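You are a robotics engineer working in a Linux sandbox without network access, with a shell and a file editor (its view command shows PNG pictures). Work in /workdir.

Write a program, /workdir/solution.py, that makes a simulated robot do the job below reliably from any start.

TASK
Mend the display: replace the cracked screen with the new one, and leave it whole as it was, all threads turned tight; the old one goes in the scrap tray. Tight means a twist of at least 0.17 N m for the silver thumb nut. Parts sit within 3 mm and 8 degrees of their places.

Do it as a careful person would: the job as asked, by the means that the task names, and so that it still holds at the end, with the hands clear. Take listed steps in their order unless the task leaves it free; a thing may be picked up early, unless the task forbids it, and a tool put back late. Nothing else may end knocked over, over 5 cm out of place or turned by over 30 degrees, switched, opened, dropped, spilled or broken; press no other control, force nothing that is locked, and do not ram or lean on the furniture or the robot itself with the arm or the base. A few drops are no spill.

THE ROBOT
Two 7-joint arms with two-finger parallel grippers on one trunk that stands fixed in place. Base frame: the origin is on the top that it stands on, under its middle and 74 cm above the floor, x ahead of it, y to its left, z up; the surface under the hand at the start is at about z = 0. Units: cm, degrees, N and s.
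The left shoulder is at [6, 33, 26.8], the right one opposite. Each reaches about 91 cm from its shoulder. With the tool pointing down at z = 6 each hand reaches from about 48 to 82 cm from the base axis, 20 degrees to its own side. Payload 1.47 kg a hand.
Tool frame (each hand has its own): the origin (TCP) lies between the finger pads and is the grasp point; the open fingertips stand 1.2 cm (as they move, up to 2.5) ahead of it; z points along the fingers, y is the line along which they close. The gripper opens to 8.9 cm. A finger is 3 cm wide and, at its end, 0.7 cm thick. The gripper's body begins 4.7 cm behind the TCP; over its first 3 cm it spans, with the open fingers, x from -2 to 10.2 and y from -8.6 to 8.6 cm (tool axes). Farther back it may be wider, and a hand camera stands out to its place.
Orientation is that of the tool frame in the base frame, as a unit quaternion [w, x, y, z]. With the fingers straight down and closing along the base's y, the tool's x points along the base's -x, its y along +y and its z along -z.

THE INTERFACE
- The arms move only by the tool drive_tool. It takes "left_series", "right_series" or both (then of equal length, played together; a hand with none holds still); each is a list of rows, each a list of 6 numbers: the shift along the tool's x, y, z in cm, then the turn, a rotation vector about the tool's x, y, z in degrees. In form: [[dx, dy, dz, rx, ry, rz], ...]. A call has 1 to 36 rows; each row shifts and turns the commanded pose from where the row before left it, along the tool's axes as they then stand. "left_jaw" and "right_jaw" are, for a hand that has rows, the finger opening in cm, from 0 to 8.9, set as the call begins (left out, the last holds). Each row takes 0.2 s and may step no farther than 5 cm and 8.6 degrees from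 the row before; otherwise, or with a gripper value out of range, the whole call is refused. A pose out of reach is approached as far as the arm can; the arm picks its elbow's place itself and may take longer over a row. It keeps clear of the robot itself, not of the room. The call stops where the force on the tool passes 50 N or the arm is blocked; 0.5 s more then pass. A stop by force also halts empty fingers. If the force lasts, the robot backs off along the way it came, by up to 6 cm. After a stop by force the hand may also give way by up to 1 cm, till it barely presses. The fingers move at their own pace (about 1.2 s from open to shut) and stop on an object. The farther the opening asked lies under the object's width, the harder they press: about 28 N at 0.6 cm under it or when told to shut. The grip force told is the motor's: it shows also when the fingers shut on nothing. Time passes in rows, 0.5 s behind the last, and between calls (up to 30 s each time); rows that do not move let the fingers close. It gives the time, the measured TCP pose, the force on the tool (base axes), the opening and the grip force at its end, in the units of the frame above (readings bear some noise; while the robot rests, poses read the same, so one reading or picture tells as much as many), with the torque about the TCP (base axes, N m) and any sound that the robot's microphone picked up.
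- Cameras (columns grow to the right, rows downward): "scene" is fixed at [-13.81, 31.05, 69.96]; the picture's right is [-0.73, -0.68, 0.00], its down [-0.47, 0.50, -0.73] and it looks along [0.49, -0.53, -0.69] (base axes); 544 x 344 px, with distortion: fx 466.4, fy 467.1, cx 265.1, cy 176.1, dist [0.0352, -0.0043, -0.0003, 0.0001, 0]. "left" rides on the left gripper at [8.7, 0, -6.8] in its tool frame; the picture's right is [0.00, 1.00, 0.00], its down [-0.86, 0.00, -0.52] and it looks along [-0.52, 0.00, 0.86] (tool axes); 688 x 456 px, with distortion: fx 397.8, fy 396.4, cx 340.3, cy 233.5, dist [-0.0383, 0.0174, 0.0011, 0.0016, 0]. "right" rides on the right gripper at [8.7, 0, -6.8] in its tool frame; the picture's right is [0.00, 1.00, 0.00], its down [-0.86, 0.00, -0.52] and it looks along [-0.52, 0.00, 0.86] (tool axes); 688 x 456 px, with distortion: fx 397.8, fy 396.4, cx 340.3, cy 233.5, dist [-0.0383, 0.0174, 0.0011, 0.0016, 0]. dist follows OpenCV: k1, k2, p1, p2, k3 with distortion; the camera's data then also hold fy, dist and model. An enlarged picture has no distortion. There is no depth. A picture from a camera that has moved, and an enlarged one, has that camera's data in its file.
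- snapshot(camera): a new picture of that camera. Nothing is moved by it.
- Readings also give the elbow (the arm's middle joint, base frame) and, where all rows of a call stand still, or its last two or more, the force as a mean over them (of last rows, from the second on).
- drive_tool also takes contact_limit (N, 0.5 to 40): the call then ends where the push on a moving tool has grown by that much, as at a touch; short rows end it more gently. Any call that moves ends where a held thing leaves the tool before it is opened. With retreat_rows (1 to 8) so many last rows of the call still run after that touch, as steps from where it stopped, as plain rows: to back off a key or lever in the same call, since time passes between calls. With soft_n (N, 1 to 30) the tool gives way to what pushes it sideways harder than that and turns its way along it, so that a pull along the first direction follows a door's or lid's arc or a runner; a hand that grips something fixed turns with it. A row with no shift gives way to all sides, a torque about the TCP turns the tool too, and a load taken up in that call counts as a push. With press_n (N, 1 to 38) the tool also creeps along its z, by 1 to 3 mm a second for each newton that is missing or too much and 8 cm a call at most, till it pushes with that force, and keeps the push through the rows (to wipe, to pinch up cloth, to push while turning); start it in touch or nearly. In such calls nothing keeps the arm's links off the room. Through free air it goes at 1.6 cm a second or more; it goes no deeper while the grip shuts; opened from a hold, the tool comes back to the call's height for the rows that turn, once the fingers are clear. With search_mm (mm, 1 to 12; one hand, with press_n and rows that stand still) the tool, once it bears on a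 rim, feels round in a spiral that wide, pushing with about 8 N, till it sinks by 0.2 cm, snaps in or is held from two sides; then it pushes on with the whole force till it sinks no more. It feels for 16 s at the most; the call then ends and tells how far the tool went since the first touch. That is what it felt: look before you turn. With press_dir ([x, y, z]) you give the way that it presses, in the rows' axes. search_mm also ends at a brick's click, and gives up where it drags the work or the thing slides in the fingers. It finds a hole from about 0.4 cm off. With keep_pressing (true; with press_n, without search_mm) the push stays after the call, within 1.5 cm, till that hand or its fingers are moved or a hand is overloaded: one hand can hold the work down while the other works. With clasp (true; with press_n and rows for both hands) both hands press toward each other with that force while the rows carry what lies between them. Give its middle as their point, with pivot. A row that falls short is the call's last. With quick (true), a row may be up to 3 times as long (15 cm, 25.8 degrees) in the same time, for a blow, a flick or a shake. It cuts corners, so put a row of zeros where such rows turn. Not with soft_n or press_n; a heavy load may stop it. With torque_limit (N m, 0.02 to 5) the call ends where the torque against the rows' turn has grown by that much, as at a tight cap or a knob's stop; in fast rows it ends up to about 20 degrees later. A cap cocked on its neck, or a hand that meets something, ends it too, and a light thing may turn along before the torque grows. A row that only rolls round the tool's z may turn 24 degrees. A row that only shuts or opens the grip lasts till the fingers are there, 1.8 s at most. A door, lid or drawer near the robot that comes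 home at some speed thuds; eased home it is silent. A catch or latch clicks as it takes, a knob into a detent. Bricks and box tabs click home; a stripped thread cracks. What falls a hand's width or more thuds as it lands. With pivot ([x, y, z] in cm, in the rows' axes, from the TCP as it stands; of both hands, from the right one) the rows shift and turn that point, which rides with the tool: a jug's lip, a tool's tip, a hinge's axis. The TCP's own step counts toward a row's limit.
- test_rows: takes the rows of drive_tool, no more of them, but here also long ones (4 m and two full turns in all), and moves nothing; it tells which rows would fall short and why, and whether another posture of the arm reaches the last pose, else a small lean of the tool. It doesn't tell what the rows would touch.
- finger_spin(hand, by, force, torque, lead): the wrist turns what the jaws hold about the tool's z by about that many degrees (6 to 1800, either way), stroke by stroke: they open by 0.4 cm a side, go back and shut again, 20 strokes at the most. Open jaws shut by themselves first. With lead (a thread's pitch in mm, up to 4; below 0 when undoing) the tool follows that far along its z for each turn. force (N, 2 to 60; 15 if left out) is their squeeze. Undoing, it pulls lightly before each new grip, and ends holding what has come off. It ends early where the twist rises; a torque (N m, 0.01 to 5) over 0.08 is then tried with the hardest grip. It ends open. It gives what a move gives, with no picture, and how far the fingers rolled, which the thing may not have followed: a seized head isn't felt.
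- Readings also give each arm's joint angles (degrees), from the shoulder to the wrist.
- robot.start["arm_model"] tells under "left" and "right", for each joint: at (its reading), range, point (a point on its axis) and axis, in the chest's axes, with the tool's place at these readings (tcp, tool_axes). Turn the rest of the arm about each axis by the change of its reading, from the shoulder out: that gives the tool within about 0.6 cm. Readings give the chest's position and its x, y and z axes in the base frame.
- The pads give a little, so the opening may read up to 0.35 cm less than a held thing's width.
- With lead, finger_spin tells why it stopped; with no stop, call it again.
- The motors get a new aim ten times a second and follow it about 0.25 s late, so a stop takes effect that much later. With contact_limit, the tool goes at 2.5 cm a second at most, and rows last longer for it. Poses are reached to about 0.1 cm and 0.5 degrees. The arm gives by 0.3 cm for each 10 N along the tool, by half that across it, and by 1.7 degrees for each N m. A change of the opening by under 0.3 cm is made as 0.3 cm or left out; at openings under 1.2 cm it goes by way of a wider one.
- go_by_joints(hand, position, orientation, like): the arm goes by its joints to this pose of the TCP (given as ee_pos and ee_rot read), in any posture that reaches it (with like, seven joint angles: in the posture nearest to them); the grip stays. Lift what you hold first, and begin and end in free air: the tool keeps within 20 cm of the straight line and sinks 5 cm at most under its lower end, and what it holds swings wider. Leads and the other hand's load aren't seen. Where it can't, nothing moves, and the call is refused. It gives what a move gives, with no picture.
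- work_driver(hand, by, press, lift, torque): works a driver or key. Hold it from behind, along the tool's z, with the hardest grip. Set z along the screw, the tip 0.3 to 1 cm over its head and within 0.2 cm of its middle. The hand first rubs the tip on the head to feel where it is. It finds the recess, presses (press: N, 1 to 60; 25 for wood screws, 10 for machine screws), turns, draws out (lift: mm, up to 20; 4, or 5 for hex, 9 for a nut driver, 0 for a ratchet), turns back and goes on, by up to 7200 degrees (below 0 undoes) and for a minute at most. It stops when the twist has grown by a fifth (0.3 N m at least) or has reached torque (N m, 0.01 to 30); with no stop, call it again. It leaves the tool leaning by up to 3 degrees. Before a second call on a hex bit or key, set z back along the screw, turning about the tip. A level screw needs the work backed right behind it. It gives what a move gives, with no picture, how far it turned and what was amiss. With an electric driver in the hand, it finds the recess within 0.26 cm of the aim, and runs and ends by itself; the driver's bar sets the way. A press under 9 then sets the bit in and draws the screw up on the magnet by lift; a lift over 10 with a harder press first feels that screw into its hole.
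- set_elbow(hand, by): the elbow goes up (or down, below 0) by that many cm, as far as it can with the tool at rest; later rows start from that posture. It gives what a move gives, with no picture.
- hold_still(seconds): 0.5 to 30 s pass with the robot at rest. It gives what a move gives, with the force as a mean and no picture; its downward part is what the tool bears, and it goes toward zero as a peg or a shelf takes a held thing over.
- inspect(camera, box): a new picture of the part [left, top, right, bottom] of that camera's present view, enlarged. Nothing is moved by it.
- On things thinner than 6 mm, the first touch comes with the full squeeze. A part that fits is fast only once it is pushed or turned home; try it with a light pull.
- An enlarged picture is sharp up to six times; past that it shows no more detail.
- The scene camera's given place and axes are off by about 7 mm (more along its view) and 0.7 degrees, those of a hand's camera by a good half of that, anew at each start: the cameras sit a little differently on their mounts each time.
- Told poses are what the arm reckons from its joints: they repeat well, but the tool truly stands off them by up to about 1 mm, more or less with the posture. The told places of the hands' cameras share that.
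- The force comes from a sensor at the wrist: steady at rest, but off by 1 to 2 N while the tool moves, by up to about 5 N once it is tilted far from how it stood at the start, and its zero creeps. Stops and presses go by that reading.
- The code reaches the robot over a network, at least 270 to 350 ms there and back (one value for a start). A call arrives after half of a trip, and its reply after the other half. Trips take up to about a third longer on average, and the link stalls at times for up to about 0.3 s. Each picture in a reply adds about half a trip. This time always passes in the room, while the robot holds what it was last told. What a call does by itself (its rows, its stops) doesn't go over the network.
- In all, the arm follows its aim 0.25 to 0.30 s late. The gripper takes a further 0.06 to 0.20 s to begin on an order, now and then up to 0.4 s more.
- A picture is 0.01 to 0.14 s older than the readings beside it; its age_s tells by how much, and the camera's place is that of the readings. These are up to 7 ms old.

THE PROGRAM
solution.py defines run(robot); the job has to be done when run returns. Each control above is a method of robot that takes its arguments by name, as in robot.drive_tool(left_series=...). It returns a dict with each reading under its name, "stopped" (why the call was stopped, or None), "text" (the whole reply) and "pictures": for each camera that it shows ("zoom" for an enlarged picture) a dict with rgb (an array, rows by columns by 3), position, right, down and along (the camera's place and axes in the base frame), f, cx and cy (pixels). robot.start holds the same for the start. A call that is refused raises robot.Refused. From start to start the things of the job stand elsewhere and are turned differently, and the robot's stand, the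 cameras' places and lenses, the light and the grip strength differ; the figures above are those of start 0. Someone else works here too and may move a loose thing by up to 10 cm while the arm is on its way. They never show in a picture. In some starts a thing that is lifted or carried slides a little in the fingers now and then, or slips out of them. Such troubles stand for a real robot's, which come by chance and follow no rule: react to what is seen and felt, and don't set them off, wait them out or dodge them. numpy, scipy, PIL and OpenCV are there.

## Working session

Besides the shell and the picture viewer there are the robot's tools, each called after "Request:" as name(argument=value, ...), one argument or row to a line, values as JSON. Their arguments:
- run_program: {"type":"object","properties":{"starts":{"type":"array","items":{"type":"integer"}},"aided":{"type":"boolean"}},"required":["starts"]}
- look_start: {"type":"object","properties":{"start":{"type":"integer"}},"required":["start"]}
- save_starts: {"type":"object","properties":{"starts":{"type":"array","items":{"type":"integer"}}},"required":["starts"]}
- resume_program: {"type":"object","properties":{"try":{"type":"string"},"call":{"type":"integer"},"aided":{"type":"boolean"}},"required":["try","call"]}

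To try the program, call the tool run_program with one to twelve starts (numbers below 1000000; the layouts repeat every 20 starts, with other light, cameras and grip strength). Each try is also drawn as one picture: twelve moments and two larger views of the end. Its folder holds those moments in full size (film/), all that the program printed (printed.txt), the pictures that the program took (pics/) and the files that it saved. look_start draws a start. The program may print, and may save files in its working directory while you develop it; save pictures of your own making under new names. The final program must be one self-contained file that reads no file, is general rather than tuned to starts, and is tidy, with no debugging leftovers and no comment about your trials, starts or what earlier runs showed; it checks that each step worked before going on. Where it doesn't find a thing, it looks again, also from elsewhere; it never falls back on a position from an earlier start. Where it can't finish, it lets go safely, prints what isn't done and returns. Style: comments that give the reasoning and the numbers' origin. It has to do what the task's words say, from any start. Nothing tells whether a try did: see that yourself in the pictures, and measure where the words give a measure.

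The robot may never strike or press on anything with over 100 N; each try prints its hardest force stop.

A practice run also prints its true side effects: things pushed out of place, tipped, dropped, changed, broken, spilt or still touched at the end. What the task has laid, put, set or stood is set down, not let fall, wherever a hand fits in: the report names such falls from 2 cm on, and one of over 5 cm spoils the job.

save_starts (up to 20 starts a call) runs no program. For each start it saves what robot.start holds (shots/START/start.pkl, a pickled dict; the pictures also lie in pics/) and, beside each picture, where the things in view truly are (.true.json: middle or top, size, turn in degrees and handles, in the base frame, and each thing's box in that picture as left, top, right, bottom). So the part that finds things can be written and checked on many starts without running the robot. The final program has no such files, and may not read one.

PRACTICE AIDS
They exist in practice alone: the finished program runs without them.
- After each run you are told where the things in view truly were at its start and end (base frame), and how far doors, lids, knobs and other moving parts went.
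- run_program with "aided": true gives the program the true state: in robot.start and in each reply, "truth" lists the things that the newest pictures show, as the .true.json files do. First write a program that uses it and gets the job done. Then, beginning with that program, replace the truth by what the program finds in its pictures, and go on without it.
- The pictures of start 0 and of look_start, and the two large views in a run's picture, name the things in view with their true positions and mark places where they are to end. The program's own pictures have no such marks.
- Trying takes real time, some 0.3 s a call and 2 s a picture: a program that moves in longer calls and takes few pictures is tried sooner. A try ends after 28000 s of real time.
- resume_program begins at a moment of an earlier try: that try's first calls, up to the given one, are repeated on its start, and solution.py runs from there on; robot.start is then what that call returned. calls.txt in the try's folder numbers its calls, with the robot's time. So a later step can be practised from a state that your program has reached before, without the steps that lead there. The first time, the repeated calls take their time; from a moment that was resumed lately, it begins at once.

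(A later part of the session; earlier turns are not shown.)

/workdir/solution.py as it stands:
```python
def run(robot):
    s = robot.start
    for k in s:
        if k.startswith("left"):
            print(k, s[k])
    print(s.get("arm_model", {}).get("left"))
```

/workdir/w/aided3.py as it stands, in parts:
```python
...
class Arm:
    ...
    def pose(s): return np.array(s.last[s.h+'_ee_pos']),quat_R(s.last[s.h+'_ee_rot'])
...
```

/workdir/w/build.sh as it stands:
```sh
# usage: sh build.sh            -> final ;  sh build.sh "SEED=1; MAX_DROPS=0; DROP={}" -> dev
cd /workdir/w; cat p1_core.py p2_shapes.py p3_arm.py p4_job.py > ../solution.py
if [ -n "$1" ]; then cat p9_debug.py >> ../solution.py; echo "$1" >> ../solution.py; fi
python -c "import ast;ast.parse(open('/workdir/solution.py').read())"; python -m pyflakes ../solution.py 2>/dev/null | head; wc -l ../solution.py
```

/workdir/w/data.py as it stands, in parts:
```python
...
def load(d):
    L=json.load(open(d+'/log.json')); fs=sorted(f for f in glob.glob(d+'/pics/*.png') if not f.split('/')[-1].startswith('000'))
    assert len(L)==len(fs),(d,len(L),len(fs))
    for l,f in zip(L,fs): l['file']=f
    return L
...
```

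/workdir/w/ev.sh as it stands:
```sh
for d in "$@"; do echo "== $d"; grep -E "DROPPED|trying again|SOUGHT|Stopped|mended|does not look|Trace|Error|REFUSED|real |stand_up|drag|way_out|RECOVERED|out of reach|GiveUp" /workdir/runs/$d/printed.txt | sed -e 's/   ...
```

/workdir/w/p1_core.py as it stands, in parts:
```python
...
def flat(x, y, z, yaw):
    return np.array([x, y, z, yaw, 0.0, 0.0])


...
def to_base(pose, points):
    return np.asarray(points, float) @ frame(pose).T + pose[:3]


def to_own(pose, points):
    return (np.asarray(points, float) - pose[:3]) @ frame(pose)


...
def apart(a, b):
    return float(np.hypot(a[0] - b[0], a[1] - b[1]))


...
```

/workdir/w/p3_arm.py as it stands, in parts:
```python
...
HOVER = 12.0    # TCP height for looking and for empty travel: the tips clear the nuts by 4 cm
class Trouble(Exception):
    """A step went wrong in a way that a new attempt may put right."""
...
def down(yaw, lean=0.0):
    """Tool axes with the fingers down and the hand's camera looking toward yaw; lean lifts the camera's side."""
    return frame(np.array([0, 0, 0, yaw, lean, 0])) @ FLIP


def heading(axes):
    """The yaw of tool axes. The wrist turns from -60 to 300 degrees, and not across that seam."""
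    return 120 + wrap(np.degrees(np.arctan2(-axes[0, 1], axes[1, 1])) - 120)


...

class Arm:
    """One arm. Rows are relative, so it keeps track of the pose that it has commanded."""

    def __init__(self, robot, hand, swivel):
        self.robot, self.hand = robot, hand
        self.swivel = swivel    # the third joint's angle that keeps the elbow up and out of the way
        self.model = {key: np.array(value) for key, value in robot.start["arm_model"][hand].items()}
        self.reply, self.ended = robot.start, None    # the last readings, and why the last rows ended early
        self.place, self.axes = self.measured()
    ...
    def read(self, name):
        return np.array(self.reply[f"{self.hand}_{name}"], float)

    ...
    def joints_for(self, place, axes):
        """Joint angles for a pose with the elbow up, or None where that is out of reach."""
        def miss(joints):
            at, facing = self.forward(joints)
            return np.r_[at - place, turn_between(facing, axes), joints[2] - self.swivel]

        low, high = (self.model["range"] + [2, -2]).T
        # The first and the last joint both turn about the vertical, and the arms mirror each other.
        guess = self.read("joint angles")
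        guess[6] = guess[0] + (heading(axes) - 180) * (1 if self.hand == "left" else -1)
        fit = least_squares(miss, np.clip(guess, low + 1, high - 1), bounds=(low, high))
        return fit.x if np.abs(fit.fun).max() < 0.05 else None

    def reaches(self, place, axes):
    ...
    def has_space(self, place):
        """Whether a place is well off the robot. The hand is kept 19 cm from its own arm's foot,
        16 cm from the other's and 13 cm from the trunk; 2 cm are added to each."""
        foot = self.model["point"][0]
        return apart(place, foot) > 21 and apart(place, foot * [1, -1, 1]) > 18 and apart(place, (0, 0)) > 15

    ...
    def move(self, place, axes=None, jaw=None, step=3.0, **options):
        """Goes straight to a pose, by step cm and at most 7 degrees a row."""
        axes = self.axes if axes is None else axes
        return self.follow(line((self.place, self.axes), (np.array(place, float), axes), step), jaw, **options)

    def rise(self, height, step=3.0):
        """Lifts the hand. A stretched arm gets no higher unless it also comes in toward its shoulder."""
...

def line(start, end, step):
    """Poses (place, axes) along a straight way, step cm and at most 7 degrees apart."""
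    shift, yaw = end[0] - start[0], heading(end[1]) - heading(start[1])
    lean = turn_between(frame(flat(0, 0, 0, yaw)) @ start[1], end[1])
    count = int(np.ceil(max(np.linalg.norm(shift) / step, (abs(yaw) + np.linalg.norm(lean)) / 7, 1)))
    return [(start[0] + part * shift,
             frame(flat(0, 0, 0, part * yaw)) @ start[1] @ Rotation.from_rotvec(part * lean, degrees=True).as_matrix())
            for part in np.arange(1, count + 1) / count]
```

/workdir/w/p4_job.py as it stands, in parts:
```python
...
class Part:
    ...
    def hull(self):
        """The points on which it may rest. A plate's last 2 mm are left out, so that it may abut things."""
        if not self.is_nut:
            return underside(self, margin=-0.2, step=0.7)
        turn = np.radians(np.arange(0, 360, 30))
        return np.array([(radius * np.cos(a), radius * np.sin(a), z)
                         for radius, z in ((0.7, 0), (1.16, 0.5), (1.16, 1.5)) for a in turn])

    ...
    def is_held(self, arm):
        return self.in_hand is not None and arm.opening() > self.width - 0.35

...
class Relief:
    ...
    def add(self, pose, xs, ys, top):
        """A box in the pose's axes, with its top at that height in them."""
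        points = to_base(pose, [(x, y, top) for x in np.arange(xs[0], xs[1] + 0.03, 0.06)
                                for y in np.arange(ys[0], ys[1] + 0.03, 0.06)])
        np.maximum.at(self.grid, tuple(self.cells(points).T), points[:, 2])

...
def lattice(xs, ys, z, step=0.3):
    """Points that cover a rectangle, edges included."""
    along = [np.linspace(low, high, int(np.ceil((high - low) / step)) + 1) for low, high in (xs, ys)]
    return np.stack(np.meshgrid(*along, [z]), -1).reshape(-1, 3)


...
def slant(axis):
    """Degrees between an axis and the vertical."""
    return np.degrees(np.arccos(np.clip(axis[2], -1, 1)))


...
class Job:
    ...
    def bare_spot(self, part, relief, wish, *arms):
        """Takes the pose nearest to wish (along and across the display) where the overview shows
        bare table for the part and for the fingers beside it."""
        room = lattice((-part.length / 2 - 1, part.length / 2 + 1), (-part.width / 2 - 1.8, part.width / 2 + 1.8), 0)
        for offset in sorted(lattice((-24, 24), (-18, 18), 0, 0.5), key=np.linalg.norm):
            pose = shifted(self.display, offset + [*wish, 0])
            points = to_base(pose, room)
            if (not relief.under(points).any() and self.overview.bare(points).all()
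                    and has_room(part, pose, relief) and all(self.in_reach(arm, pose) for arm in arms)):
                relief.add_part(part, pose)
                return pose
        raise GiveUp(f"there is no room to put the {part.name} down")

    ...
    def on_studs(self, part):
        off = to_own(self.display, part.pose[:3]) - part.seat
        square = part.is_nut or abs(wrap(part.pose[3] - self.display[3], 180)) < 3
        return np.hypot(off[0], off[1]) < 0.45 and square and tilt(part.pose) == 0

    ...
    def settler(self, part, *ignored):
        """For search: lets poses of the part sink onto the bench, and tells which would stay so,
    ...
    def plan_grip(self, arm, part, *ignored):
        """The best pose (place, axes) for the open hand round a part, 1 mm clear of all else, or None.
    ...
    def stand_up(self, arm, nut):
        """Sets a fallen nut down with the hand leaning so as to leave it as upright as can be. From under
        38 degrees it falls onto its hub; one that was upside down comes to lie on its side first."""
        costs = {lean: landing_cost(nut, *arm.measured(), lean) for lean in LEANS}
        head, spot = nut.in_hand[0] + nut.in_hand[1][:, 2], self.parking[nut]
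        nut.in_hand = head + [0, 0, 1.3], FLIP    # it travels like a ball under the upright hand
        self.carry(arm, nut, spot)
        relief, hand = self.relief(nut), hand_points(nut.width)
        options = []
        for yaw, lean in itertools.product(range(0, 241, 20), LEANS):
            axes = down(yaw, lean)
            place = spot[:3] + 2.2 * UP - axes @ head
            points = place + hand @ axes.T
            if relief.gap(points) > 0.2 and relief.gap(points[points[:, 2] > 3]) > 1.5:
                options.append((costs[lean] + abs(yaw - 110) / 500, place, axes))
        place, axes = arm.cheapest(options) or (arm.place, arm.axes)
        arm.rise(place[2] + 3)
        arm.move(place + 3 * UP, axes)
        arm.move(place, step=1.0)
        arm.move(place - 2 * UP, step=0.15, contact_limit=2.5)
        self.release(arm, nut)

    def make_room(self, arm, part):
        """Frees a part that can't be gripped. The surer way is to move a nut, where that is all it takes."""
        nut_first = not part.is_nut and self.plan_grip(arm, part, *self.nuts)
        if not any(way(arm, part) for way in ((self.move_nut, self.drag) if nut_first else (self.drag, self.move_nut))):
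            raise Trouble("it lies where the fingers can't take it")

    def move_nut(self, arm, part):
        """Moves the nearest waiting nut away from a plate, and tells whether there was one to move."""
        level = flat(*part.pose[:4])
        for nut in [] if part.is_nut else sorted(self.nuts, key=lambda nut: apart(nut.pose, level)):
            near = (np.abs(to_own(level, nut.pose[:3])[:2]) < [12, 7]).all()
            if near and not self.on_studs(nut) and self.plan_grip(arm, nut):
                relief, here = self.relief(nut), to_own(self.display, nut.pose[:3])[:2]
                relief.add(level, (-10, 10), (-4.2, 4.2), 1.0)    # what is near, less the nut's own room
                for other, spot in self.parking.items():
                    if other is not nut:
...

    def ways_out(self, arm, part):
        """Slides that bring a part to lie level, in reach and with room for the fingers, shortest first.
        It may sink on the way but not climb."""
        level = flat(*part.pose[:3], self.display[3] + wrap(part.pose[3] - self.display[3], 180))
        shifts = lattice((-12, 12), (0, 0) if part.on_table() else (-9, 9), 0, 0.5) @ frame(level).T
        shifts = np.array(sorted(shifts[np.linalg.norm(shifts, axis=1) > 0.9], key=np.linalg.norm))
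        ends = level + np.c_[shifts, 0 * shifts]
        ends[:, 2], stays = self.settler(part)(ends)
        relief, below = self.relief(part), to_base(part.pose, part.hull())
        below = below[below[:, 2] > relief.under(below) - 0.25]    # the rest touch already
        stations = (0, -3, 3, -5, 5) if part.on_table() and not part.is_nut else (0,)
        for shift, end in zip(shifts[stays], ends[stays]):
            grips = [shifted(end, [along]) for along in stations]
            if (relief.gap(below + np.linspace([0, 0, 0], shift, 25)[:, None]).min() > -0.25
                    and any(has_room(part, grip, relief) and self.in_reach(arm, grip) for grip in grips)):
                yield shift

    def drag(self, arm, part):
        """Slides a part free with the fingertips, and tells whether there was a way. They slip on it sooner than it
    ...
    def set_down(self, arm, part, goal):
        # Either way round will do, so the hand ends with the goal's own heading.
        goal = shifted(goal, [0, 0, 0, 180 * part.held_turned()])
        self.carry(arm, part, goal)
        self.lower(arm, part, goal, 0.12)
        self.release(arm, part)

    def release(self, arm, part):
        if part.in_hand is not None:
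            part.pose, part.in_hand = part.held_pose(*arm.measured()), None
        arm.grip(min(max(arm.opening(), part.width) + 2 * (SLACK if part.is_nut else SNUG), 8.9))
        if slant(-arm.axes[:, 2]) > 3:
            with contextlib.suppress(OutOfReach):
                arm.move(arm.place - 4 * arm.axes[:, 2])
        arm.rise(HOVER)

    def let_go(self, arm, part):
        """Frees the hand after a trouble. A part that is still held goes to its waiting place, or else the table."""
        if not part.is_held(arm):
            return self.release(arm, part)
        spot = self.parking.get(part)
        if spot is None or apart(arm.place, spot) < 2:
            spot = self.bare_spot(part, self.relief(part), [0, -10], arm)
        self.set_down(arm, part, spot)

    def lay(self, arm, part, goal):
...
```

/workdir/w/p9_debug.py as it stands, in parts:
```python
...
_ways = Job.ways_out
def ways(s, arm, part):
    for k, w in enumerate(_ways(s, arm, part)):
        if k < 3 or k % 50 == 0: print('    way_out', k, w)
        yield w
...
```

```bash
cd /workdir/w; cp p3_arm.py p3_v8.py; cp p4_job.py p4_v8b.py; python - <<'EOF'
def sub(f, a, b):
    s = open(f).read(); assert s.count(a) == 1, (f, a, s.count(a)); open(f, 'w').write(s.replace(a, b))
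sub('p3_arm.py', '''        low, high = (self.model["range"] + [2, -2]).T
        # The first and the last joint both turn about the vertical, and the arms mirror each other.
        guess = self.read("joint angles")
        guess[6] = guess[0] + (heading(axes) - 180) * (1 if self.hand == "left" else -1)
''', '''        low, high = (self.model["range"] + [2, -2]).T
        # A hand that leans in line with the forearm, or past it, may come back with its wrist turned over.
        low[4], high[4], low[5] = -80, 80, 10
        # The first and the last joint both turn about the vertical, and the arms mirror each other.
        guess = self.read("joint angles")
        guess[4:] = 0, 45, guess[0] + (heading(axes) - 180) * (1 if self.hand == "left" else -1)
''')
sub('p4_job.py', '''        arm.rise(place[2] + 3)
        arm.move(place + 3 * UP, axes)
''', '''        arm.rise(place[2] + 3)
        arm.move(arm.place, down(heading(axes)))
        arm.move(place + 3 * UP, axes)
''')
sub('p4_job.py', '''        if slant(-arm.axes[:, 2]) > 3:
            with contextlib.suppress(OutOfReach):
                arm.move(arm.place - 4 * arm.axes[:, 2])
        arm.rise(HOVER)
''', '''        if slant(-arm.axes[:, 2]) > 3:
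            with contextlib.suppress(OutOfReach):
                arm.move(arm.place - 4 * arm.axes[:, 2])
                arm.rise(HOVER)
                arm.move(arm.place, down(heading(arm.axes)))
        arm.rise(HOVER)
''')
sub('p4_job.py', '''        if not part.is_held(arm):
            return self.release(arm, part)
        spot = self.parking.get(part)
        if spot is None or apart(arm.place, spot) < 2:
            spot = self.bare_spot(part, self.relief(part), [0, -10], arm)
        self.set_down(arm, part, spot)
''', '''        if part.is_held(arm) and part in self.parking:
            with contextlib.suppress(Trouble):
                return self.set_down(arm, part, self.parking[part])
        if part.is_held(arm):
            return self.set_down(arm, part, self.bare_spot(part, self.relief(part), [0, -10], arm))
        return self.release(arm, part)
''')
sub('p4_job.py', "lattice((-24, 24), (-18, 18), 0, 0.5)", "lattice((-24, 24), (-24, 24), 0, 0.5)")
sub('p4_job.py', '''        nut_first = not part.is_nut and self.plan_grip(arm, part, *self.nuts)
        if not any(way(arm, part) for way in ((self.move_nut, self.drag) if nut_first else (self.drag, self.move_nut))):
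            raise Trouble("it lies where the fingers can't take it")

    def move_nut(self, arm, part):
        """Moves the nearest waiting nut away from a plate, and tells whether there was one to move."""
        level = flat(*part.pose[:4])
        for nut in [] if part.is_nut else sorted(self.nuts, key=lambda nut: apart(nut.pose, level)):
            near = (np.abs(to_own(level, nut.pose[:3])[:2]) < [12, 7]).all()
            if near and not self.on_studs(nut) and self.plan_grip(arm, nut):
                relief, here = self.relief(nut), to_own(self.display, nut.pose[:3])[:2]
                relief.add(level, (-10, 10), (-4.2, 4.2), 1.0)    # what is near, less the nut's own room
''', '''        if not part.is_nut and self.plan_grip(arm, part, *self.nuts) and self.move_nut(arm, part, 0 * UP):
            return
        if self.drag(arm, part):
            return
        if part.is_nut or not self.move_nut(arm, part, next(self.ways_out(arm, part, *self.nuts), 0 * UP)):
            raise Trouble("it lies where the fingers can't take it")

    def move_nut(self, arm, plate, shift):
        """Moves a waiting nut away from a plate and from where that shift would bring the plate.
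        Tells whether there was one to move."""
        stops = [flat(*(plate.pose[:3] + share * shift), plate.pose[3]) for share in (0, 0.5, 1)]
        for nut in sorted(self.nuts, key=lambda nut: apart(nut.pose, stops[1])):
            near = any((np.abs(to_own(stop, nut.pose[:3])[:2]) < [12, 7]).all() for stop in stops)
            if near and not self.on_studs(nut) and self.plan_grip(arm, nut):
                relief, here = self.relief(nut), to_own(self.display, nut.pose[:3])[:2]
                for stop in stops:
                    relief.add(stop, (-10, 10), (-4.2, 4.2), 1.0)    # what is near, less the nut's own room
''')
sub('p4_job.py', "def ways_out(self, arm, part):", "def ways_out(self, arm, part, *ignored):")
sub('p4_job.py', "ends[:, 2], stays = self.settler(part)(ends)\n        relief, below = self.relief(part), to_base(part.pose, part.hull())",
    "ends[:, 2], stays = self.settler(part, *ignored)(ends)\n        relief, below = self.relief(part, *ignored), to_base(part.pose, part.hull())")
sub('p9_debug.py', "def ways(s, arm, part):\n    for k, w in enumerate(_ways(s, arm, part)):", "def ways(s, arm, part, *i):\n    for k, w in enumerate(_ways(s, arm, part, *i)):")
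EOF
cat > t32.py <<'EOF'
exec(open('dev2.py').read())
exec(open('p3_v8.py').read().replace('class Arm:', 'class Arm0:').split('def line(')[0].split('class Arm0:')[1].join(['class Arm0:', '']))
class R: start = pickle.load(open(f'/workdir/shots/5/start.pkl', 'rb'))
for hand, sw, q in (('left',0,[58,10,0,123,0,46,-31]),('right',20,[0,-22,0,78,0,100,141]),('right',20,[-50,-10,20,140,10,50,100])):
    a, b = Arm(R, hand, sw), Arm0(R, hand, sw)
    a.reply = b.reply = {**R.start, f'{hand}_joint angles': q}
    diff = 0; n = 0; t=time.time()
    for x in range(14, 50, 5):
        for y in range(-48, 16, 6):
            for z, yaw in ((2,90),(12,180),(12,20),(28,90),(2,240)):
                p = np.array([x,y,z],float)
                if not a.has_space(p): continue
                u, w = a.joints_for(p, down(yaw)), b.joints_for(p, down(yaw)); n += 1
                if (u is None) != (w is None) or (u is not None and np.abs(u-w).max() > 1): diff += 1; print(hand, p, yaw, u, w)
    print(hand, n, diff, time.time()-t)
EOF
python t32.py | cut -c1-200 | tail -60
```

```text
left 385 0 13.68839430809021
right 355 0 14.208553552627563
right 355 0 11.56893014907837
```

```bash
cd /workdir/w; python resume2.py "$(cat rec.txt)" 071_start18:0 071_start18:1 071_start0:1
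```

```text
1759 ../solution.py
resume 071_start18 105 second nut 250.5
resume 071_start18 158 second nut 346.4
resume 071_start0 187 window 397.1
```

Request:
resume_program(
  try="071_start18",
  call=158,
)

```text
start 18: the program ran to its end; ended at 434 s after 55 calls; force stops 0; side effects: none; picture: runs/073_start18/film.png
truly, at the start (base frame, cm): new screen middle [20.5, 5.5, 1.6], turned -87.0 degrees; clear cover window middle [23.0, -14.0, 3.2], turned -90.0 degrees; black front bezel middle [23.0, -14.0, 3.8], turned -90.0 degrees; silver thumb nut middle [23.0, -8.4, 4.9], turned -90.0 degrees; silver thumb nut middle [23.0, -19.6, 4.9], turned -90.0 degrees; cracked screen middle [23.0, -14.0, 2.6], turned -90.0 degrees; scrap tray top [26.5, -34.0, 0.4], turned -90.0 degrees; display leaflet middle [50.1, -3.9, 13.3], turned -89.0 degrees; scrap tray middle [26.5, -34.0, 1.1], turned -90.0 degrees; panel back case middle [23.0, -14.0, 2.9], turned -90.0 degrees; black stop cap middle [36.5, 22.5, 0.9], turned -90.0 degrees; yellow die spring middle [30.5, 22.5, 1.9], turned -90.0 degrees
truly, at the end (base frame, cm): new screen middle [20.5, 5.5, 1.6], turned -87.0 degrees; clear cover window middle [23.0, -14.0, 3.2], turned -90.0 degrees; black front bezel middle [23.0, -14.0, 3.8], turned -90.0 degrees; silver thumb nut middle [31.0, -8.3, 0.8], turned -58.0 degrees; silver thumb nut middle [31.0, -19.6, 0.8], turned 23.0 degrees; cracked screen middle [23.0, -14.0, 2.6], turned -90.0 degrees; scrap tray top [26.5, -34.0, 0.4], turned -90.0 degrees; panel back case middle [23.0, -14.0, 2.9], turned -90.0 degrees; display leaflet middle [50.1, -3.9, 13.3], turned -89.0 degrees; scrap tray middle [26.5, -34.0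, 1.1], turned -90.0 degrees; black stop cap middle [36.5, 22.5, 0.9], turned -90.0 degrees; black stop cap middle [36.5, 29.0, 0.9], turned -90.0 degrees
                                                                                                                                                                                                                                                                                                                                                                                                                                                                                                                                                                                                                                                                                                                                                                                                                                                                                                                                                                                                                                                                                                                                                                                                                                                                                                                                                                                                                                                                                                                                                                                                                                                                                                                                                                                                                                                                                                                                                                                                                                                                                                                                                                                                                                                                                                                                     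                                                                                                                                                                                                                                                             .
```

Request:
resume_program(
  try="071_start18",
  call=105,
)

```text
start 18: the program ran to its end; ended at 496 s after 156 calls; force stops 0; side effects: none; picture: runs/074_start18/film.png
truly, at the start (base frame, cm): new screen middle [20.5, 5.5, 1.6], turned -87.0 degrees; clear cover window middle [23.0, -14.0, 3.2], turned -90.0 degrees; black front bezel middle [23.0, -14.0, 3.8], turned -90.0 degrees; silver thumb nut middle [23.0, -8.4, 4.9], turned -90.0 degrees; silver thumb nut middle [23.0, -19.6, 4.9], turned -90.0 degrees; cracked screen middle [23.0, -14.0, 2.6], turned -90.0 degrees; scrap tray top [26.5, -34.0, 0.4], turned -90.0 degrees; display leaflet middle [50.1, -3.9, 13.3], turned -89.0 degrees; scrap tray middle [26.5, -34.0, 1.1], turned -90.0 degrees; panel back case middle [23.0, -14.0, 2.9], turned -90.0 degrees; black stop cap middle [36.5, 22.5, 0.9], turned -90.0 degrees; yellow die spring middle [30.5, 22.5, 1.9], turned -90.0 degrees
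truly, at the end (base frame, cm): new screen middle [20.5, 5.5, 1.6], turned -87.0 degrees; clear cover window middle [23.0, -14.0, 3.2], turned -90.0 degrees; black front bezel middle [23.0, -14.0, 3.8], turned -90.0 degrees; silver thumb nut middle [30.9, -8.3, 0.8], turned 22.0 degrees; silver thumb nut middle [31.0, -19.6, 0.8], turned 23.0 degrees; cracked screen middle [23.0, -14.0, 2.6], turned -90.0 degrees; scrap tray top [26.5, -34.0, 0.4], turned -90.0 degrees; panel back case middle [23.0, -14.0, 2.9], turned -90.0 degrees; display leaflet middle [50.1, -3.9, 13.3], turned -89.0 degrees; scrap tray middle [26.5, -34.0, 1.1], turned -90.0 degrees; black stop cap middle [36.5, 22.5, 0.9], turned -90.0 degrees; black stop cap middle [36.5, 29.0, 0.9], turned -90.0 degrees
                                                                                                                                                                                                                                                                                                                                                                                                                                                                                                                                                                                                                                                                                                                                                                                                                                                                                                                                                                                                                                                                                                                                                                                                                                                                                                                                                                                                                                                                                                                                                                                                                                                                      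                                                                                                                                                                                                                                                                                                                                                                                                                                                                                                                                                                                                                                                                                                                                                                                                                                                                                                                            .
```

Request:
resume_program(
  try="071_start0",
  call=187,
)

```text
start 0: the program ran to its end; ended at 685 s after 162 calls; force stops 0; side effects: none; picture: runs/075_start0/film.png
truly, at the start (base frame, cm): new screen middle [25.5, 5.5, 1.6], turned -87.0 degrees; clear cover window middle [28.0, -14.0, 3.2], turned -90.0 degrees; black front bezel middle [28.0, -14.0, 3.8], turned -90.0 degrees; silver thumb nut middle [28.0, -8.4, 4.9], turned -90.0 degrees; silver thumb nut middle [28.0, -19.6, 4.9], turned -90.0 degrees; cracked screen middle [28.0, -14.0, 2.6], turned -90.0 degrees; scrap tray top [31.5, -34.0, 0.4], turned -90.0 degrees; scrap tray middle [31.5, -34.0, 1.1], turned -90.0 degrees; panel back case middle [28.0, -14.0, 2.9], turned -90.0 degrees; display leaflet middle [59.6, -19.3, 13.3], turned -95.0 degrees; yellow die spring middle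 [35.5, 22.5, 1.9], turned -90.0 degrees; black stop cap middle [41.5, 22.5, 0.9], turned -90.0 degrees; black stop cap middle [41.5, 29.0, 0.9], turned -90.0 degrees
truly, at the end (base frame, cm): new screen middle [25.5, 5.5, 1.6], turned -87.0 degrees; clear cover window middle [32.6, 5.5, 1.4], turned -89.0 degrees; black front bezel middle [40.1, 5.5, 1.6], turned -90.0 degrees; silver thumb nut middle [40.4, -22.0, 0.8], turned -66.0 degrees; silver thumb nut middle [35.9, -19.6, 0.8], turned 22.0 degrees; cracked screen middle [28.2, -14.1, 2.6], turned -90.0 degrees; scrap tray top [31.5, -34.0, 0.4], turned -90.0 degrees; pilot punch middle [28.9, 20.6, 1.8], turned -90.0 degrees; yellow die spring middle [35.5, 22.5, 1.9], turned -90.0 degrees; square punch middle [28.9, 24.6, 1.8], turned -90.0 degrees; black stop cap middle [41.5, 22.5, 0.9], turned -90.0 degrees; yellow die spring middle [35.5, 29.0, 1.9], turned -90.0 degrees; window punch middle [28.9, 29.2, 1.8], turned -90.0 degrees; black stop cap middle [41.5, 29.0, 0.9], turned -90.0 degrees; panel back case middle [28.1, -14.0, 2.9], turned -90.0 degrees; display leaflet middle [59.6, -19.3, 13.3], turned -95.0 degrees
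                                                                                                                                                                                                                                                                                                                                                                                                                                                                                                                                                                                                                                                                                                                                                                                                                                                                                                                                                                                                                                                                                                                                                                                                                                                                                                                                                                                                                                                                                                                                                                                                                                                                                                                                                                                                                                                                                                                                                                                                                                                                                                                                                                                                                                                                                                                                                                                                                                                                                                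                                                                                                  .
```

```bash
cd /workdir/runs; sh ../w/ev.sh 073_start18 074_start18 075_start0; grep -E "release at|grip |!!" 074_start18/printed.txt 075_start0/printed.txt | cut -c1-250
```

```text
== 073_start18
second nut: resumed
 t408 c198 SOUGHT second nut EST [30.96 -8.31 0.75] yaw 91 tilt 0
RECOVERED
== 074_start18
second nut: resumed
 t309 c147 SOUGHT second nut EST [30.38 -8.28 1.1 ] yaw 92 tilt 90
 t352 c170 stand_up second nut 
second nut: it had fallen over
 t390 c197 SOUGHT second nut EST [30.93 -8.37 0.97] yaw 12 tilt 47
 t427 c217 stand_up second nut 
second nut: it had fallen over
 t471 c246 SOUGHT second nut EST [30.41 -8.38 0.75] yaw 91 tilt 0
RECOVERED
== 075_start0
window: resumed
 t475 c235 SOUGHT window EST [32.01 -9.2 1.94] yaw 91 tilt 40
 t487 c239 drag window 
 way_out 0 [5. 0.09 0. ]
window: there was no room for the fingers
 t578 c294 SOUGHT window EST [31.97 -9.19 1.94] yaw 91 tilt 41
 way_out 0 [5. 0.05 0. ]
 t612 c304 drag window 
window: there was no room for the fingers
 t656 c332 SOUGHT window EST [35.25 -9.01 0.2 ] yaw 91 tilt 0
RECOVERED
074_start18/printed.txt:  t330 c157 grip second nut [-0.97  0.    2.24] ov1.83 h182 l-20 F[0.5 0.2 1.2] w2.18
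074_start18/printed.txt:      release at [31.1  -7.41  2.9 ] h80 l30 stopped in row 9 (left hand): the force on the tool changed by as much as was asked; the commanded pose now lies on the row's line, as far along as the tool got [ 0.2 -0.7  1.4]
074_start18/printed.txt:  t404 c204 grip second nut [-1.74 -0.    2.19] ov1.88 h80 l15 F[-0.1 -0.4  1.1] w2.18
074_start18/printed.txt:      release at [30.33 -8.32  3.05] h180 l45 stopped in row 9 (left hand): the force on the tool changed by as much as was asked; the commanded pose now lies on the row's line, as far along as the tool got [-0.7 -0.2  0.6]
074_start18/printed.txt:  t485 c255 grip second nut [0.01 0.   2.72] ov1.35 h91 l0 F[-0.3  0.   0.2] w2.18
075_start0/printed.txt:  t503 c250 grip second nut [ 0.03 -0.    2.7 ] ov1.37 h181 l0 F[-0.5  0.3 -0.3] w2.19
075_start0/printed.txt:  t672 c343 grip window [5.53 0.   2.24] ov0.40 h90 l0 F[2.1 1.  1.1] w5.59
```

```bash
cd /workdir/w; sed -i 's/low\[4\], high\[4\], low\[5\] = -80, 80, 10/low[4], high[4], low[5] = -120, 120, 10/' p3_arm.py; grep -n "low\[4\]" -B2 p3_arm.py; sh build.sh; awk 'length>120' ../solution.py | wc -l; cp ../solution.py sol_076.py
```

```text
76-        low, high = (self.model["range"] + [2, -2]).T
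77-        # A hand that leans in line with the forearm, or past it, may come back with its wrist turned over.
78:        low[4], high[4], low[5] = -120, 120, 10
1641 ../solution.py
0
```

Request:
run_program(
  starts=[112,113,114,115,116,117,118,119,120,122,125,128],
)

```text
start 112: the program ran to its end; ended at 693 s after 334 calls; force stops 0; side effects: none; picture: runs/076_start112/film.png
truly, at the start (base frame, cm): new screen middle [20.5, 5.5, 1.6], turned -87.0 degrees; clear cover window middle [23.0, -14.0, 3.2], turned -90.0 degrees; black front bezel middle [23.0, -14.0, 3.8], turned -90.0 degrees; silver thumb nut middle [23.0, -8.4, 4.9], turned -90.0 degrees; silver thumb nut middle [23.0, -19.6, 4.9], turned -90.0 degrees; cracked screen middle [23.0, -14.0, 2.6], turned -90.0 degrees; scrap tray top [26.5, -34.0, 0.4], turned -90.0 degrees; display leaflet middle [55.0, -20.7, 13.3], turned -90.0 degrees; scrap tray middle [26.5, -34.0, 1.1], turned -90.0 degrees; panel back case middle [23.0, -14.0, 2.9], turned -90.0 degrees; black stop cap middle [36.5, 22.5, 0.9], turned -90.0 degrees; yellow die spring middle [30.5, 22.5, 1.9], turned -90.0 degrees
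truly, at the end (base frame, cm): new screen middle [22.9, -14.0, 2.6], turned -90.0 degrees; clear cover window middle [22.9, -14.0, 3.2], turned -90.0 degrees; black front bezel middle [22.9, -14.1, 3.8], turned -90.0 degrees; silver thumb nut middle [23.0, -8.4, 4.9], turned -9.0 degrees; silver thumb nut middle [22.9, -19.6, 4.9], turned -9.0 degrees; cracked screen middle [26.3, -34.1, 0.8], turned 0.0 degrees; scrap tray top [26.5, -34.0, 0.4], turned -90.0 degrees; display leaflet middle [55.0, -20.7, 13.3], turned -90.0 degrees; panel back case middle [23.0, -14.0, 2.9], turned -90.0 degrees; scrap tray middle [26.5, -34.0, 1.1], turned -90.0 degrees
The display is mended.

start 113: the program ran to its end; ended at 819 s after 389 calls; force stops 0; side effects: none; picture: runs/076_start113/film.png
truly, at the start (base frame, cm): new screen middle [20.5, 5.5, 1.6], turned -87.0 degrees; clear cover window middle [23.0, -14.0, 3.2], turned -90.0 degrees; black front bezel middle [23.0, -14.0, 3.8], turned -90.0 degrees; silver thumb nut middle [23.0, -8.4, 4.9], turned -90.0 degrees; silver thumb nut middle [23.0, -19.6, 4.9], turned -90.0 degrees; cracked screen middle [23.0, -14.0, 2.6], turned -90.0 degrees; scrap tray top [26.5, -34.0, 0.4], turned -90.0 degrees; scrap tray middle [26.5, -34.0, 1.1], turned -90.0 degrees; display leaflet middle [50.8, -4.5, 13.3], turned -97.0 degrees; panel back case middle [23.0, -14.0, 2.9], turned -90.0 degrees
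truly, at the end (base frame, cm): new screen middle [23.0, -14.0, 2.6], turned -91.0 degrees; clear cover window middle [22.9, -14.0, 3.2], turned -91.0 degrees; black front bezel middle [22.9, -13.9, 3.8], turned -90.0 degrees; silver thumb nut middle [23.1, -8.4, 4.9], turned -6.0 degrees; silver thumb nut middle [23.0, -19.6, 4.9], turned -12.0 degrees; cracked screen middle [26.6, -34.0, 0.8], turned 0.0 degrees; scrap tray top [26.5, -34.0, 0.4], turned -90.0 degrees; display leaflet middle [50.8, -4.5, 13.3], turned -97.0 degrees; panel back case middle [23.0, -14.0, 2.9], turned -90.0 degrees; scrap tray middle [26.5, -34.0, 1.1], turned -90.0 degrees
bezel: it slipped out of the fingers; trying again
The display is mended.

start 114: the program ran to its end; ended at 756 s after 344 calls; force stops 0; side effects: none; picture: runs/076_start114/film.png
truly, at the start (base frame, cm): new screen middle [20.5, 5.5, 1.6], turned -87.0 degrees; clear cover window middle [23.0, -14.0, 3.2], turned -90.0 degrees; black front bezel middle [23.0, -14.0, 3.8], turned -90.0 degrees; silver thumb nut middle [23.0, -8.4, 4.9], turned -90.0 degrees; silver thumb nut middle [23.0, -19.6, 4.9], turned -90.0 degrees; cracked screen middle [23.0, -14.0, 2.6], turned -90.0 degrees; scrap tray top [26.5, -34.0, 0.4], turned -90.0 degrees; display leaflet middle [52.0, -9.6, 13.3], turned -82.0 degrees; scrap tray middle [26.5, -34.0, 1.1], turned -90.0 degrees; panel back case middle [23.0, -14.0, 2.9], turned -90.0 degrees
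truly, at the end (base frame, cm): new screen middle [23.0, -14.1, 2.6], turned -91.0 degrees; clear cover window middle [23.0, -14.0, 3.2], turned -91.0 degrees; black front bezel middle [23.0, -14.1, 3.8], turned -91.0 degrees; silver thumb nut middle [23.1, -8.4, 4.9], turned -9.0 degrees; silver thumb nut middle [23.0, -19.6, 4.9], turned -24.0 degrees; cracked screen middle [26.5, -33.8, 0.8], turned 0.0 degrees; scrap tray top [26.5, -34.0, 0.4], turned -90.0 degrees; display leaflet middle [52.0, -9.6, 13.3], turned -82.0 degrees; panel back case middle [23.0, -14.0, 2.9], turned -90.0 degrees; scrap tray middle [26.5, -34.0, 1.1], turned -90.0 degrees
The display is mended.

start 115: the program ran to its end; ended at 778 s after 381 calls; force stops 0; side effects: none; picture: runs/076_start115/film.png
truly, at the start (base frame, cm): new screen middle [25.5, 0.5, 1.6], turned -87.0 degrees; clear cover window middle [28.0, -19.0, 3.2], turned -90.0 degrees; black front bezel middle [28.0, -19.0, 3.8], turned -90.0 degrees; silver thumb nut middle [28.0, -13.4, 4.9], turned -90.0 degrees; silver thumb nut middle [28.0, -24.6, 4.9], turned -90.0 degrees; cracked screen middle [28.0, -19.0, 2.6], turned -90.0 degrees; scrap tray top [31.5, -39.0, 0.4], turned -90.0 degrees; display leaflet middle [54.3, -7.0, 13.3], turned -92.0 degrees; scrap tray middle [31.5, -39.0, 1.1], turned -90.0 degrees; black stop cap middle [41.5, 17.5, 0.9], turned -90.0 degrees; panel back case middle [28.0, -19.0, 2.9], turned -90.0 degrees; black stop cap middle [41.5, 24.0, 0.9], turned -90.0 degrees
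truly, at the end (base frame, cm): new screen middle [27.9, -19.1, 2.6], turned -90.0 degrees; clear cover window middle [28.0, -19.0, 3.2], turned -90.0 degrees; black front bezel middle [27.9, -19.0, 3.8], turned -90.0 degrees; silver thumb nut middle [27.9, -13.4, 4.9], turned -63.0 degrees; silver thumb nut middle [27.9, -24.6, 4.9], turned -9.0 degrees; cracked screen middle [31.4, -39.1, 0.8], turned 0.0 degrees; scrap tray top [31.5, -39.0, 0.4], turned -90.0 degrees; display leaflet middle [54.3, -7.0, 13.3], turned -92.0 degrees; panel back case middle [27.9, -19.0, 2.9], turned -90.0 degrees; scrap tray middle [31.5, -39.0, 1.1], turned -90.0 degrees; pilot punch middle [28.9, 15.6, 1.8], turned -90.0 degrees; yellow die spring middle [35.5, 17.5, 1.9], turned -90.0 degrees; black stop cap middle [41.5, 17.5, 0.9], turned -90.0 degrees
The display is mended.

start 116: the program ran to its end; ended at 677 s after 331 calls; force stops 0; side effects: none; picture: runs/076_start116/film.png
truly, at the start (base frame, cm): new screen middle [20.5, 5.5, 1.6], turned -87.0 degrees; clear cover window middle [23.0, -14.0, 3.2], turned -90.0 degrees; black front bezel middle [23.0, -14.0, 3.8], turned -90.0 degrees; silver thumb nut middle [23.0, -8.4, 4.9], turned -90.0 degrees; silver thumb nut middle [23.0, -19.6, 4.9], turned -90.0 degrees; cracked screen middle [23.0, -14.0, 2.6], turned -90.0 degrees; scrap tray top [26.5, -34.0, 0.4], turned -90.0 degrees; display leaflet middle [52.3, -17.4, 13.3], turned -82.0 degrees; scrap tray middle [26.5, -34.0, 1.1], turned -90.0 degrees; panel back case middle [23.0, -14.0, 2.9], turned -90.0 degrees
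truly, at the end (base frame, cm): new screen middle [23.0, -13.9, 2.6], turned -90.0 degrees; clear cover window middle [23.0, -14.0, 3.2], turned -90.0 degrees; black front bezel middle [23.0, -13.9, 3.8], turned -90.0 degrees; silver thumb nut middle [23.1, -8.4, 4.9], turned -7.0 degrees; silver thumb nut middle [23.0, -19.6, 4.9], turned -7.0 degrees; cracked screen middle [26.8, -33.9, 0.8], turned 0.0 degrees; scrap tray top [26.5, -34.0, 0.4], turned -90.0 degrees; display leaflet middle [52.3, -17.4, 13.3], turned -82.0 degrees; panel back case middle [23.0, -14.0, 2.9], turned -91.0 degrees; scrap tray middle [26.5, -34.0, 1.1], turned -90.0 degrees
The display is mended.

start 117: the program ran to its end; ended at 697 s after 336 calls; force stops 0; side effects: none; picture: runs/076_start117/film.png
truly, at the start (base frame, cm): new screen middle [20.5, 5.5, 1.6], turned -87.0 degrees; clear cover window middle [23.0, -14.0, 3.2], turned -90.0 degrees; black front bezel middle [23.0, -14.0, 3.8], turned -90.0 degrees; silver thumb nut middle [23.0, -8.4, 4.9], turned -90.0 degrees; silver thumb nut middle [23.0, -19.6, 4.9], turned -90.0 degrees; cracked screen middle [23.0, -14.0, 2.6], turned -90.0 degrees; scrap tray top [26.5, -34.0, 0.4], turned -90.0 degrees; display leaflet middle [49.4, -23.3, 13.3], turned -95.0 degrees; panel back case middle [23.0, -14.0, 2.9], turned -90.0 degrees; scrap tray middle [26.5, -34.0, 1.1], turned -90.0 degrees; black stop cap middle [36.5, 22.5, 0.9], turned -90.0 degrees; yellow die spring middle [30.5, 22.5, 1.9], turned -90.0 degrees; pilot punch middle [23.9, 20.6, 1.8], turned -90.0 degrees; square punch middle [23.9, 24.6, 1.8], turned -90.0 degrees; steel dowel middle [18.9, 22.6, 2.0], turned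 -90.0 degrees; black stop cap middle [36.5, 29.0, 0.9], turned -90.0 degrees
truly, at the end (base frame, cm): new screen middle [22.9, -13.9, 2.6], turned -91.0 degrees; clear cover window middle [22.9, -14.0, 3.2], turned -91.0 degrees; black front bezel middle [22.9, -13.9, 3.8], turned -90.0 degrees; silver thumb nut middle [23.1, -8.4, 4.9], turned -10.0 degrees; silver thumb nut middle [23.0, -19.6, 4.9], turned -9.0 degrees; cracked screen middle [26.6, -33.8, 0.8], turned 0.0 degrees; scrap tray top [26.5, -34.0, 0.4], turned -90.0 degrees; display leaflet middle [49.4, -23.3, 13.3], turned -95.0 degrees; panel back case middle [23.0, -14.0, 2.9], turned -90.0 degrees; scrap tray middle [26.5, -34.0, 1.1], turned -90.0 degrees
The display is mended.

start 118: the program ran to its end; ended at 751 s after 373 calls; force stops 0; side effects: none; picture: runs/076_start118/film.png
truly, at the start (base frame, cm): new screen middle [20.5, 5.5, 1.6], turned -87.0 degrees; clear cover window middle [23.0, -14.0, 3.2], turned -90.0 degrees; black front bezel middle [23.0, -14.0, 3.8], turned -90.0 degrees; silver thumb nut middle [23.0, -8.4, 4.9], turned -90.0 degrees; silver thumb nut middle [23.0, -19.6, 4.9], turned -90.0 degrees; cracked screen middle [23.0, -14.0, 2.6], turned -90.0 degrees; scrap tray top [26.5, -34.0, 0.4], turned -90.0 degrees; display leaflet middle [50.1, -3.9, 13.3], turned -89.0 degrees; scrap tray middle [26.5, -34.0, 1.1], turned -90.0 degrees; panel back case middle [23.0, -14.0, 2.9], turned -90.0 degrees; black stop cap middle [36.5, 22.5, 0.9], turned -90.0 degrees; yellow die spring middle [30.5, 22.5, 1.9], turned -90.0 degrees; pilot punch middle [23.9, 20.6, 1.8], turned -90.0 degrees; black stop cap middle [36.5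, 29.0, 0.9], turned -90.0 degrees; yellow die spring middle [30.5, 29.0, 1.9], turned -90.0 degrees
truly, at the end (base frame, cm): new screen middle [23.0, -14.0, 2.6], turned -91.0 degrees; clear cover window middle [22.9, -14.0, 3.2], turned -91.0 degrees; black front bezel middle [23.0, -14.0, 3.8], turned -91.0 degrees; silver thumb nut middle [23.1, -8.4, 4.9], turned -9.0 degrees; silver thumb nut middle [22.9, -19.6, 4.9], turned -6.0 degrees; cracked screen middle [26.5, -34.0, 0.8], turned 0.0 degrees; scrap tray top [26.5, -34.0, 0.4], turned -90.0 degrees; display leaflet middle [50.1, -3.9, 13.3], turned -89.0 degrees; panel back case middle [23.0, -14.0, 2.9], turned -91.0 degrees; scrap tray middle [26.5, -34.0, 1.1], turned -90.0 degrees
first nut: it is not where it was; trying again
The display is mended.

start 119: the program ran to its end; ended at 958 s after 457 calls; force stops 0; side effects: none; picture: runs/076_start119/film.png
truly, at the start (base frame, cm): new screen middle [20.5, 5.5, 1.6], turned -87.0 degrees; clear cover window middle [23.0, -14.0, 3.2], turned -90.0 degrees; black front bezel middle [23.0, -14.0, 3.8], turned -90.0 degrees; silver thumb nut middle [23.0, -8.4, 4.9], turned -90.0 degrees; silver thumb nut middle [23.0, -19.6, 4.9], turned -90.0 degrees; cracked screen middle [23.0, -14.0, 2.6], turned -90.0 degrees; scrap tray top [26.5, -34.0, 0.4], turned -90.0 degrees; display leaflet middle [53.8, -24.3, 13.3], turned -97.0 degrees; scrap tray middle [26.5, -34.0, 1.1], turned -90.0 degrees; panel back case middle [23.0, -14.0, 2.9], turned -90.0 degrees; black stop cap middle [36.5, 22.5, 0.9], turned -90.0 degrees
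truly, at the end (base frame, cm): new screen middle [23.0, -13.9, 2.6], turned -90.0 degrees; clear cover window middle [23.0, -14.0, 3.2], turned -90.0 degrees; black front bezel middle [23.0, -13.9, 3.8], turned -90.0 degrees; silver thumb nut middle [23.1, -8.4, 4.9], turned -9.0 degrees; silver thumb nut middle [23.0, -19.6, 4.9], turned -9.0 degrees; cracked screen middle [27.0, -34.1, 0.8], turned 1.0 degrees; scrap tray top [26.5, -34.0, 0.4], turned -90.0 degrees; display leaflet middle [53.8, -24.3, 13.3], turned -97.0 degrees; panel back case middle [23.0, -14.0, 2.9], turned -90.0 degrees; scrap tray middle [26.5, -34.0, 1.1], turned -90.0 degrees
cracked screen: it slipped out of the fingers; trying again
cracked screen: it slipped out of the fingers; trying again
The display is mended.

start 120: the program ran to its end; ended at 702 s after 331 calls; force stops 0; side effects: none; picture: runs/076_start120/film.png
truly, at the start (base frame, cm): new screen middle [25.5, 5.5, 1.6], turned -87.0 degrees; clear cover window middle [28.0, -14.0, 3.2], turned -90.0 degrees; black front bezel middle [28.0, -14.0, 3.8], turned -90.0 degrees; silver thumb nut middle [28.0, -8.4, 4.9], turned -90.0 degrees; silver thumb nut middle [28.0, -19.6, 4.9], turned -90.0 degrees; cracked screen middle [28.0, -14.0, 2.6], turned -90.0 degrees; scrap tray top [31.5, -34.0, 0.4], turned -90.0 degrees; scrap tray middle [31.5, -34.0, 1.1], turned -90.0 degrees; panel back case middle [28.0, -14.0, 2.9], turned -90.0 degrees; display leaflet middle [59.6, -19.3, 13.3], turned -95.0 degrees; pilot punch middle [28.9, 20.6, 1.8], turned -90.0 degrees; yellow die spring middle [35.5, 22.5, 1.9], turned -90.0 degrees; black stop cap middle [41.5, 22.5, 0.9], turned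 -90.0 degrees; square punch middle [28.9, 24.6, 1.8], turned -90.0 degrees; steel dowel middle [23.9, 22.6, 2.0], turned -90.0 degrees; yellow die spring middle [35.5, 29.0, 1.9], turned -90.0 degrees
truly, at the end (base frame, cm): new screen middle [28.1, -14.0, 2.6], turned -91.0 degrees; clear cover window middle [28.1, -14.0, 3.2], turned -90.0 degrees; black front bezel middle [28.1, -13.9, 3.8], turned -90.0 degrees; silver thumb nut middle [28.1, -8.4, 4.9], turned -45.0 degrees; silver thumb nut middle [28.0, -19.6, 4.9], turned -7.0 degrees; cracked screen middle [31.3, -33.1, 0.8], turned 0.0 degrees; scrap tray top [31.5, -34.0, 0.4], turned -90.0 degrees; display leaflet middle [59.6, -19.3, 13.3], turned -95.0 degrees; panel back case middle [28.0, -14.0, 2.9], turned -90.0 degrees; scrap tray middle [31.5, -34.0, 1.1], turned -90.0 degrees
The display is mended.

start 122: the program ran to its end; ended at 775 s after 380 calls; force stops 0; side effects: none; picture: runs/076_start122/film.png
truly, at the start (base frame, cm): new screen middle [25.5, 0.5, 1.6], turned -87.0 degrees; clear cover window middle [28.0, -19.0, 3.2], turned -90.0 degrees; black front bezel middle [28.0, -19.0, 3.8], turned -90.0 degrees; silver thumb nut middle [28.0, -13.4, 4.9], turned -90.0 degrees; silver thumb nut middle [28.0, -24.6, 4.9], turned -90.0 degrees; cracked screen middle [28.0, -19.0, 2.6], turned -90.0 degrees; scrap tray top [31.5, -39.0, 0.4], turned -90.0 degrees; display leaflet middle [56.4, -24.4, 13.3], turned -87.0 degrees; scrap tray middle [31.5, -39.0, 1.1], turned -90.0 degrees; black stop cap middle [41.5, 17.5, 0.9], turned -90.0 degrees; panel back case middle [28.0, -19.0, 2.9], turned -90.0 degrees; black stop cap middle [41.5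, 24.0, 0.9], turned -90.0 degrees
truly, at the end (base frame, cm): new screen middle [28.0, -19.0, 2.6], turned -91.0 degrees; clear cover window middle [28.0, -18.9, 3.2], turned -90.0 degrees; black front bezel middle [28.0, -18.9, 3.8], turned -91.0 degrees; silver thumb nut middle [28.1, -13.4, 4.9], turned -57.0 degrees; silver thumb nut middle [28.0, -24.6, 4.9], turned -7.0 degrees; cracked screen middle [31.8, -38.8, 0.8], turned 0.0 degrees; scrap tray top [31.5, -39.0, 0.4], turned -90.0 degrees; display leaflet middle [56.4, -24.4, 13.3], turned -87.0 degrees; panel back case middle [28.0, -19.0, 2.9], turned -91.0 degrees; scrap tray middle [31.5, -39.0, 1.1], turned -90.0 degrees; pilot punch middle [28.9, 15.6, 1.8], turned -90.0 degrees; yellow die spring middle [35.5, 17.5, 1.9], turned -90.0 degrees
The display is mended.

start 125: the program ran to its end; ended at 762 s after 373 calls; force stops 0; side effects: none; picture: runs/076_start125/film.png
truly, at the start (base frame, cm): new screen middle [25.5, -4.5, 1.6], turned -87.0 degrees; clear cover window middle [28.0, -24.0, 3.2], turned -90.0 degrees; black front bezel middle [28.0, -24.0, 3.8], turned -90.0 degrees; silver thumb nut middle [28.0, -18.4, 4.9], turned -90.0 degrees; silver thumb nut middle [28.0, -29.6, 4.9], turned -90.0 degrees; cracked screen middle [28.0, -24.0, 2.6], turned -90.0 degrees; scrap tray top [31.5, -44.0, 0.4], turned -90.0 degrees; scrap tray middle [31.5, -44.0, 1.1], turned -90.0 degrees; display leaflet middle [58.6, -11.9, 13.3], turned -81.0 degrees; black stop cap middle [41.5, 12.5, 0.9], turned -90.0 degrees; yellow die spring middle [35.5, 12.5, 1.9], turned -90.0 degrees; panel back case middle [28.0, -24.0, 2.9], turned -90.0 degrees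; pilot punch middle [28.9, 10.6, 1.8], turned -90.0 degrees; black stop cap middle [41.5, 19.0, 0.9], turned -90.0 degrees; yellow die spring middle [35.5, 19.0, 1.9], turned -90.0 degrees; square punch middle [28.9, 14.6, 1.8], turned -90.0 degrees
truly, at the end (base frame, cm): new screen middle [27.9, -24.0, 2.6], turned -91.0 degrees; clear cover window middle [27.9, -24.0, 3.2], turned -91.0 degrees; black front bezel middle [27.9, -24.1, 3.8], turned -91.0 degrees; silver thumb nut middle [28.1, -18.4, 4.9], turned -9.0 degrees; silver thumb nut middle [27.9, -29.6, 4.9], turned -6.0 degrees; cracked screen middle [31.8, -44.1, 0.8], turned 0.0 degrees; scrap tray top [31.5, -44.0, 0.4], turned -90.0 degrees; display leaflet middle [58.6, -11.9, 13.3], turned -81.0 degrees; panel back case middle [28.0, -24.0, 2.9], turned -91.0 degrees; pilot punch middle [28.9, 10.6, 1.8], turned -90.0 degrees; yellow die spring middle [35.5, 12.5, 1.9], turned -90.0 degrees; black stop cap middle [41.5, 12.5, 0.9], turned -90.0 degrees; square punch middle [28.9, 14.6, 1.8], turned -90.0 degrees; steel dowel middle [23.9, 12.6, 2.0], turned -90.0 degrees; scrap tray middle [31.5, -44.0, 1.1], turned -90.0 degrees
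The display is mended.

start 128: the program ran to its end; ended at 741 s after 384 calls; force stops 0; side effects: none; picture: runs/076_start128/film.png
truly, at the start (base frame, cm): new screen middle [20.5, -4.5, 1.6], turned -87.0 degrees; clear cover window middle [23.0, -24.0, 3.2], turned -90.0 degrees; black front bezel middle [23.0, -24.0, 3.8], turned -90.0 degrees; silver thumb nut middle [23.0, -18.4, 4.9], turned -90.0 degrees; silver thumb nut middle [23.0, -29.6, 4.9], turned -90.0 degrees; cracked screen middle [23.0, -24.0, 2.6], turned -90.0 degrees; scrap tray top [26.5, -44.0, 0.4], turned -90.0 degrees; display leaflet middle [48.5, -12.4, 13.3], turned -93.0 degrees; scrap tray middle [26.5, -44.0, 1.1], turned -90.0 degrees; panel back case middle [23.0, -24.0, 2.9], turned -90.0 degrees; black stop cap middle [36.5, 12.5, 0.9], turned -90.0 degrees; yellow die spring middle [30.5, 12.5, 1.9], turned -90.0 degrees; black stop cap middle [36.5, 19.0, 0.9], turned -90.0 degrees; pilot punch middle [23.9, 10.6, 1.8], turned -90.0 degrees
truly, at the end (base frame, cm): new screen middle [23.0, -24.0, 2.6], turned -91.0 degrees; clear cover window middle [22.9, -23.9, 3.2], turned -91.0 degrees; black front bezel middle [22.9, -23.9, 3.8], turned -91.0 degrees; silver thumb nut middle [23.1, -18.4, 4.9], turned -7.0 degrees; silver thumb nut middle [23.0, -29.6, 4.9], turned -99.0 degrees; cracked screen middle [26.3, -44.0, 0.8], turned 0.0 degrees; scrap tray top [26.5, -44.0, 0.4], turned -90.0 degrees; display leaflet middle [48.5, -12.4, 13.3], turned -93.0 degrees; panel back case middle [23.0, -24.0, 2.9], turned -91.0 degrees; yellow die spring middle [30.5, 12.5, 1.9], turned -90.0 degrees; black stop cap middle [36.5, 12.5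, 0.9], turned -90.0 degrees; pilot punch middle [23.9, 10.6, 1.8], turned -90.0 degrees; square punch middle [23.9, 14.6, 1.8], turned -90.0 degrees
The display is mended.
```

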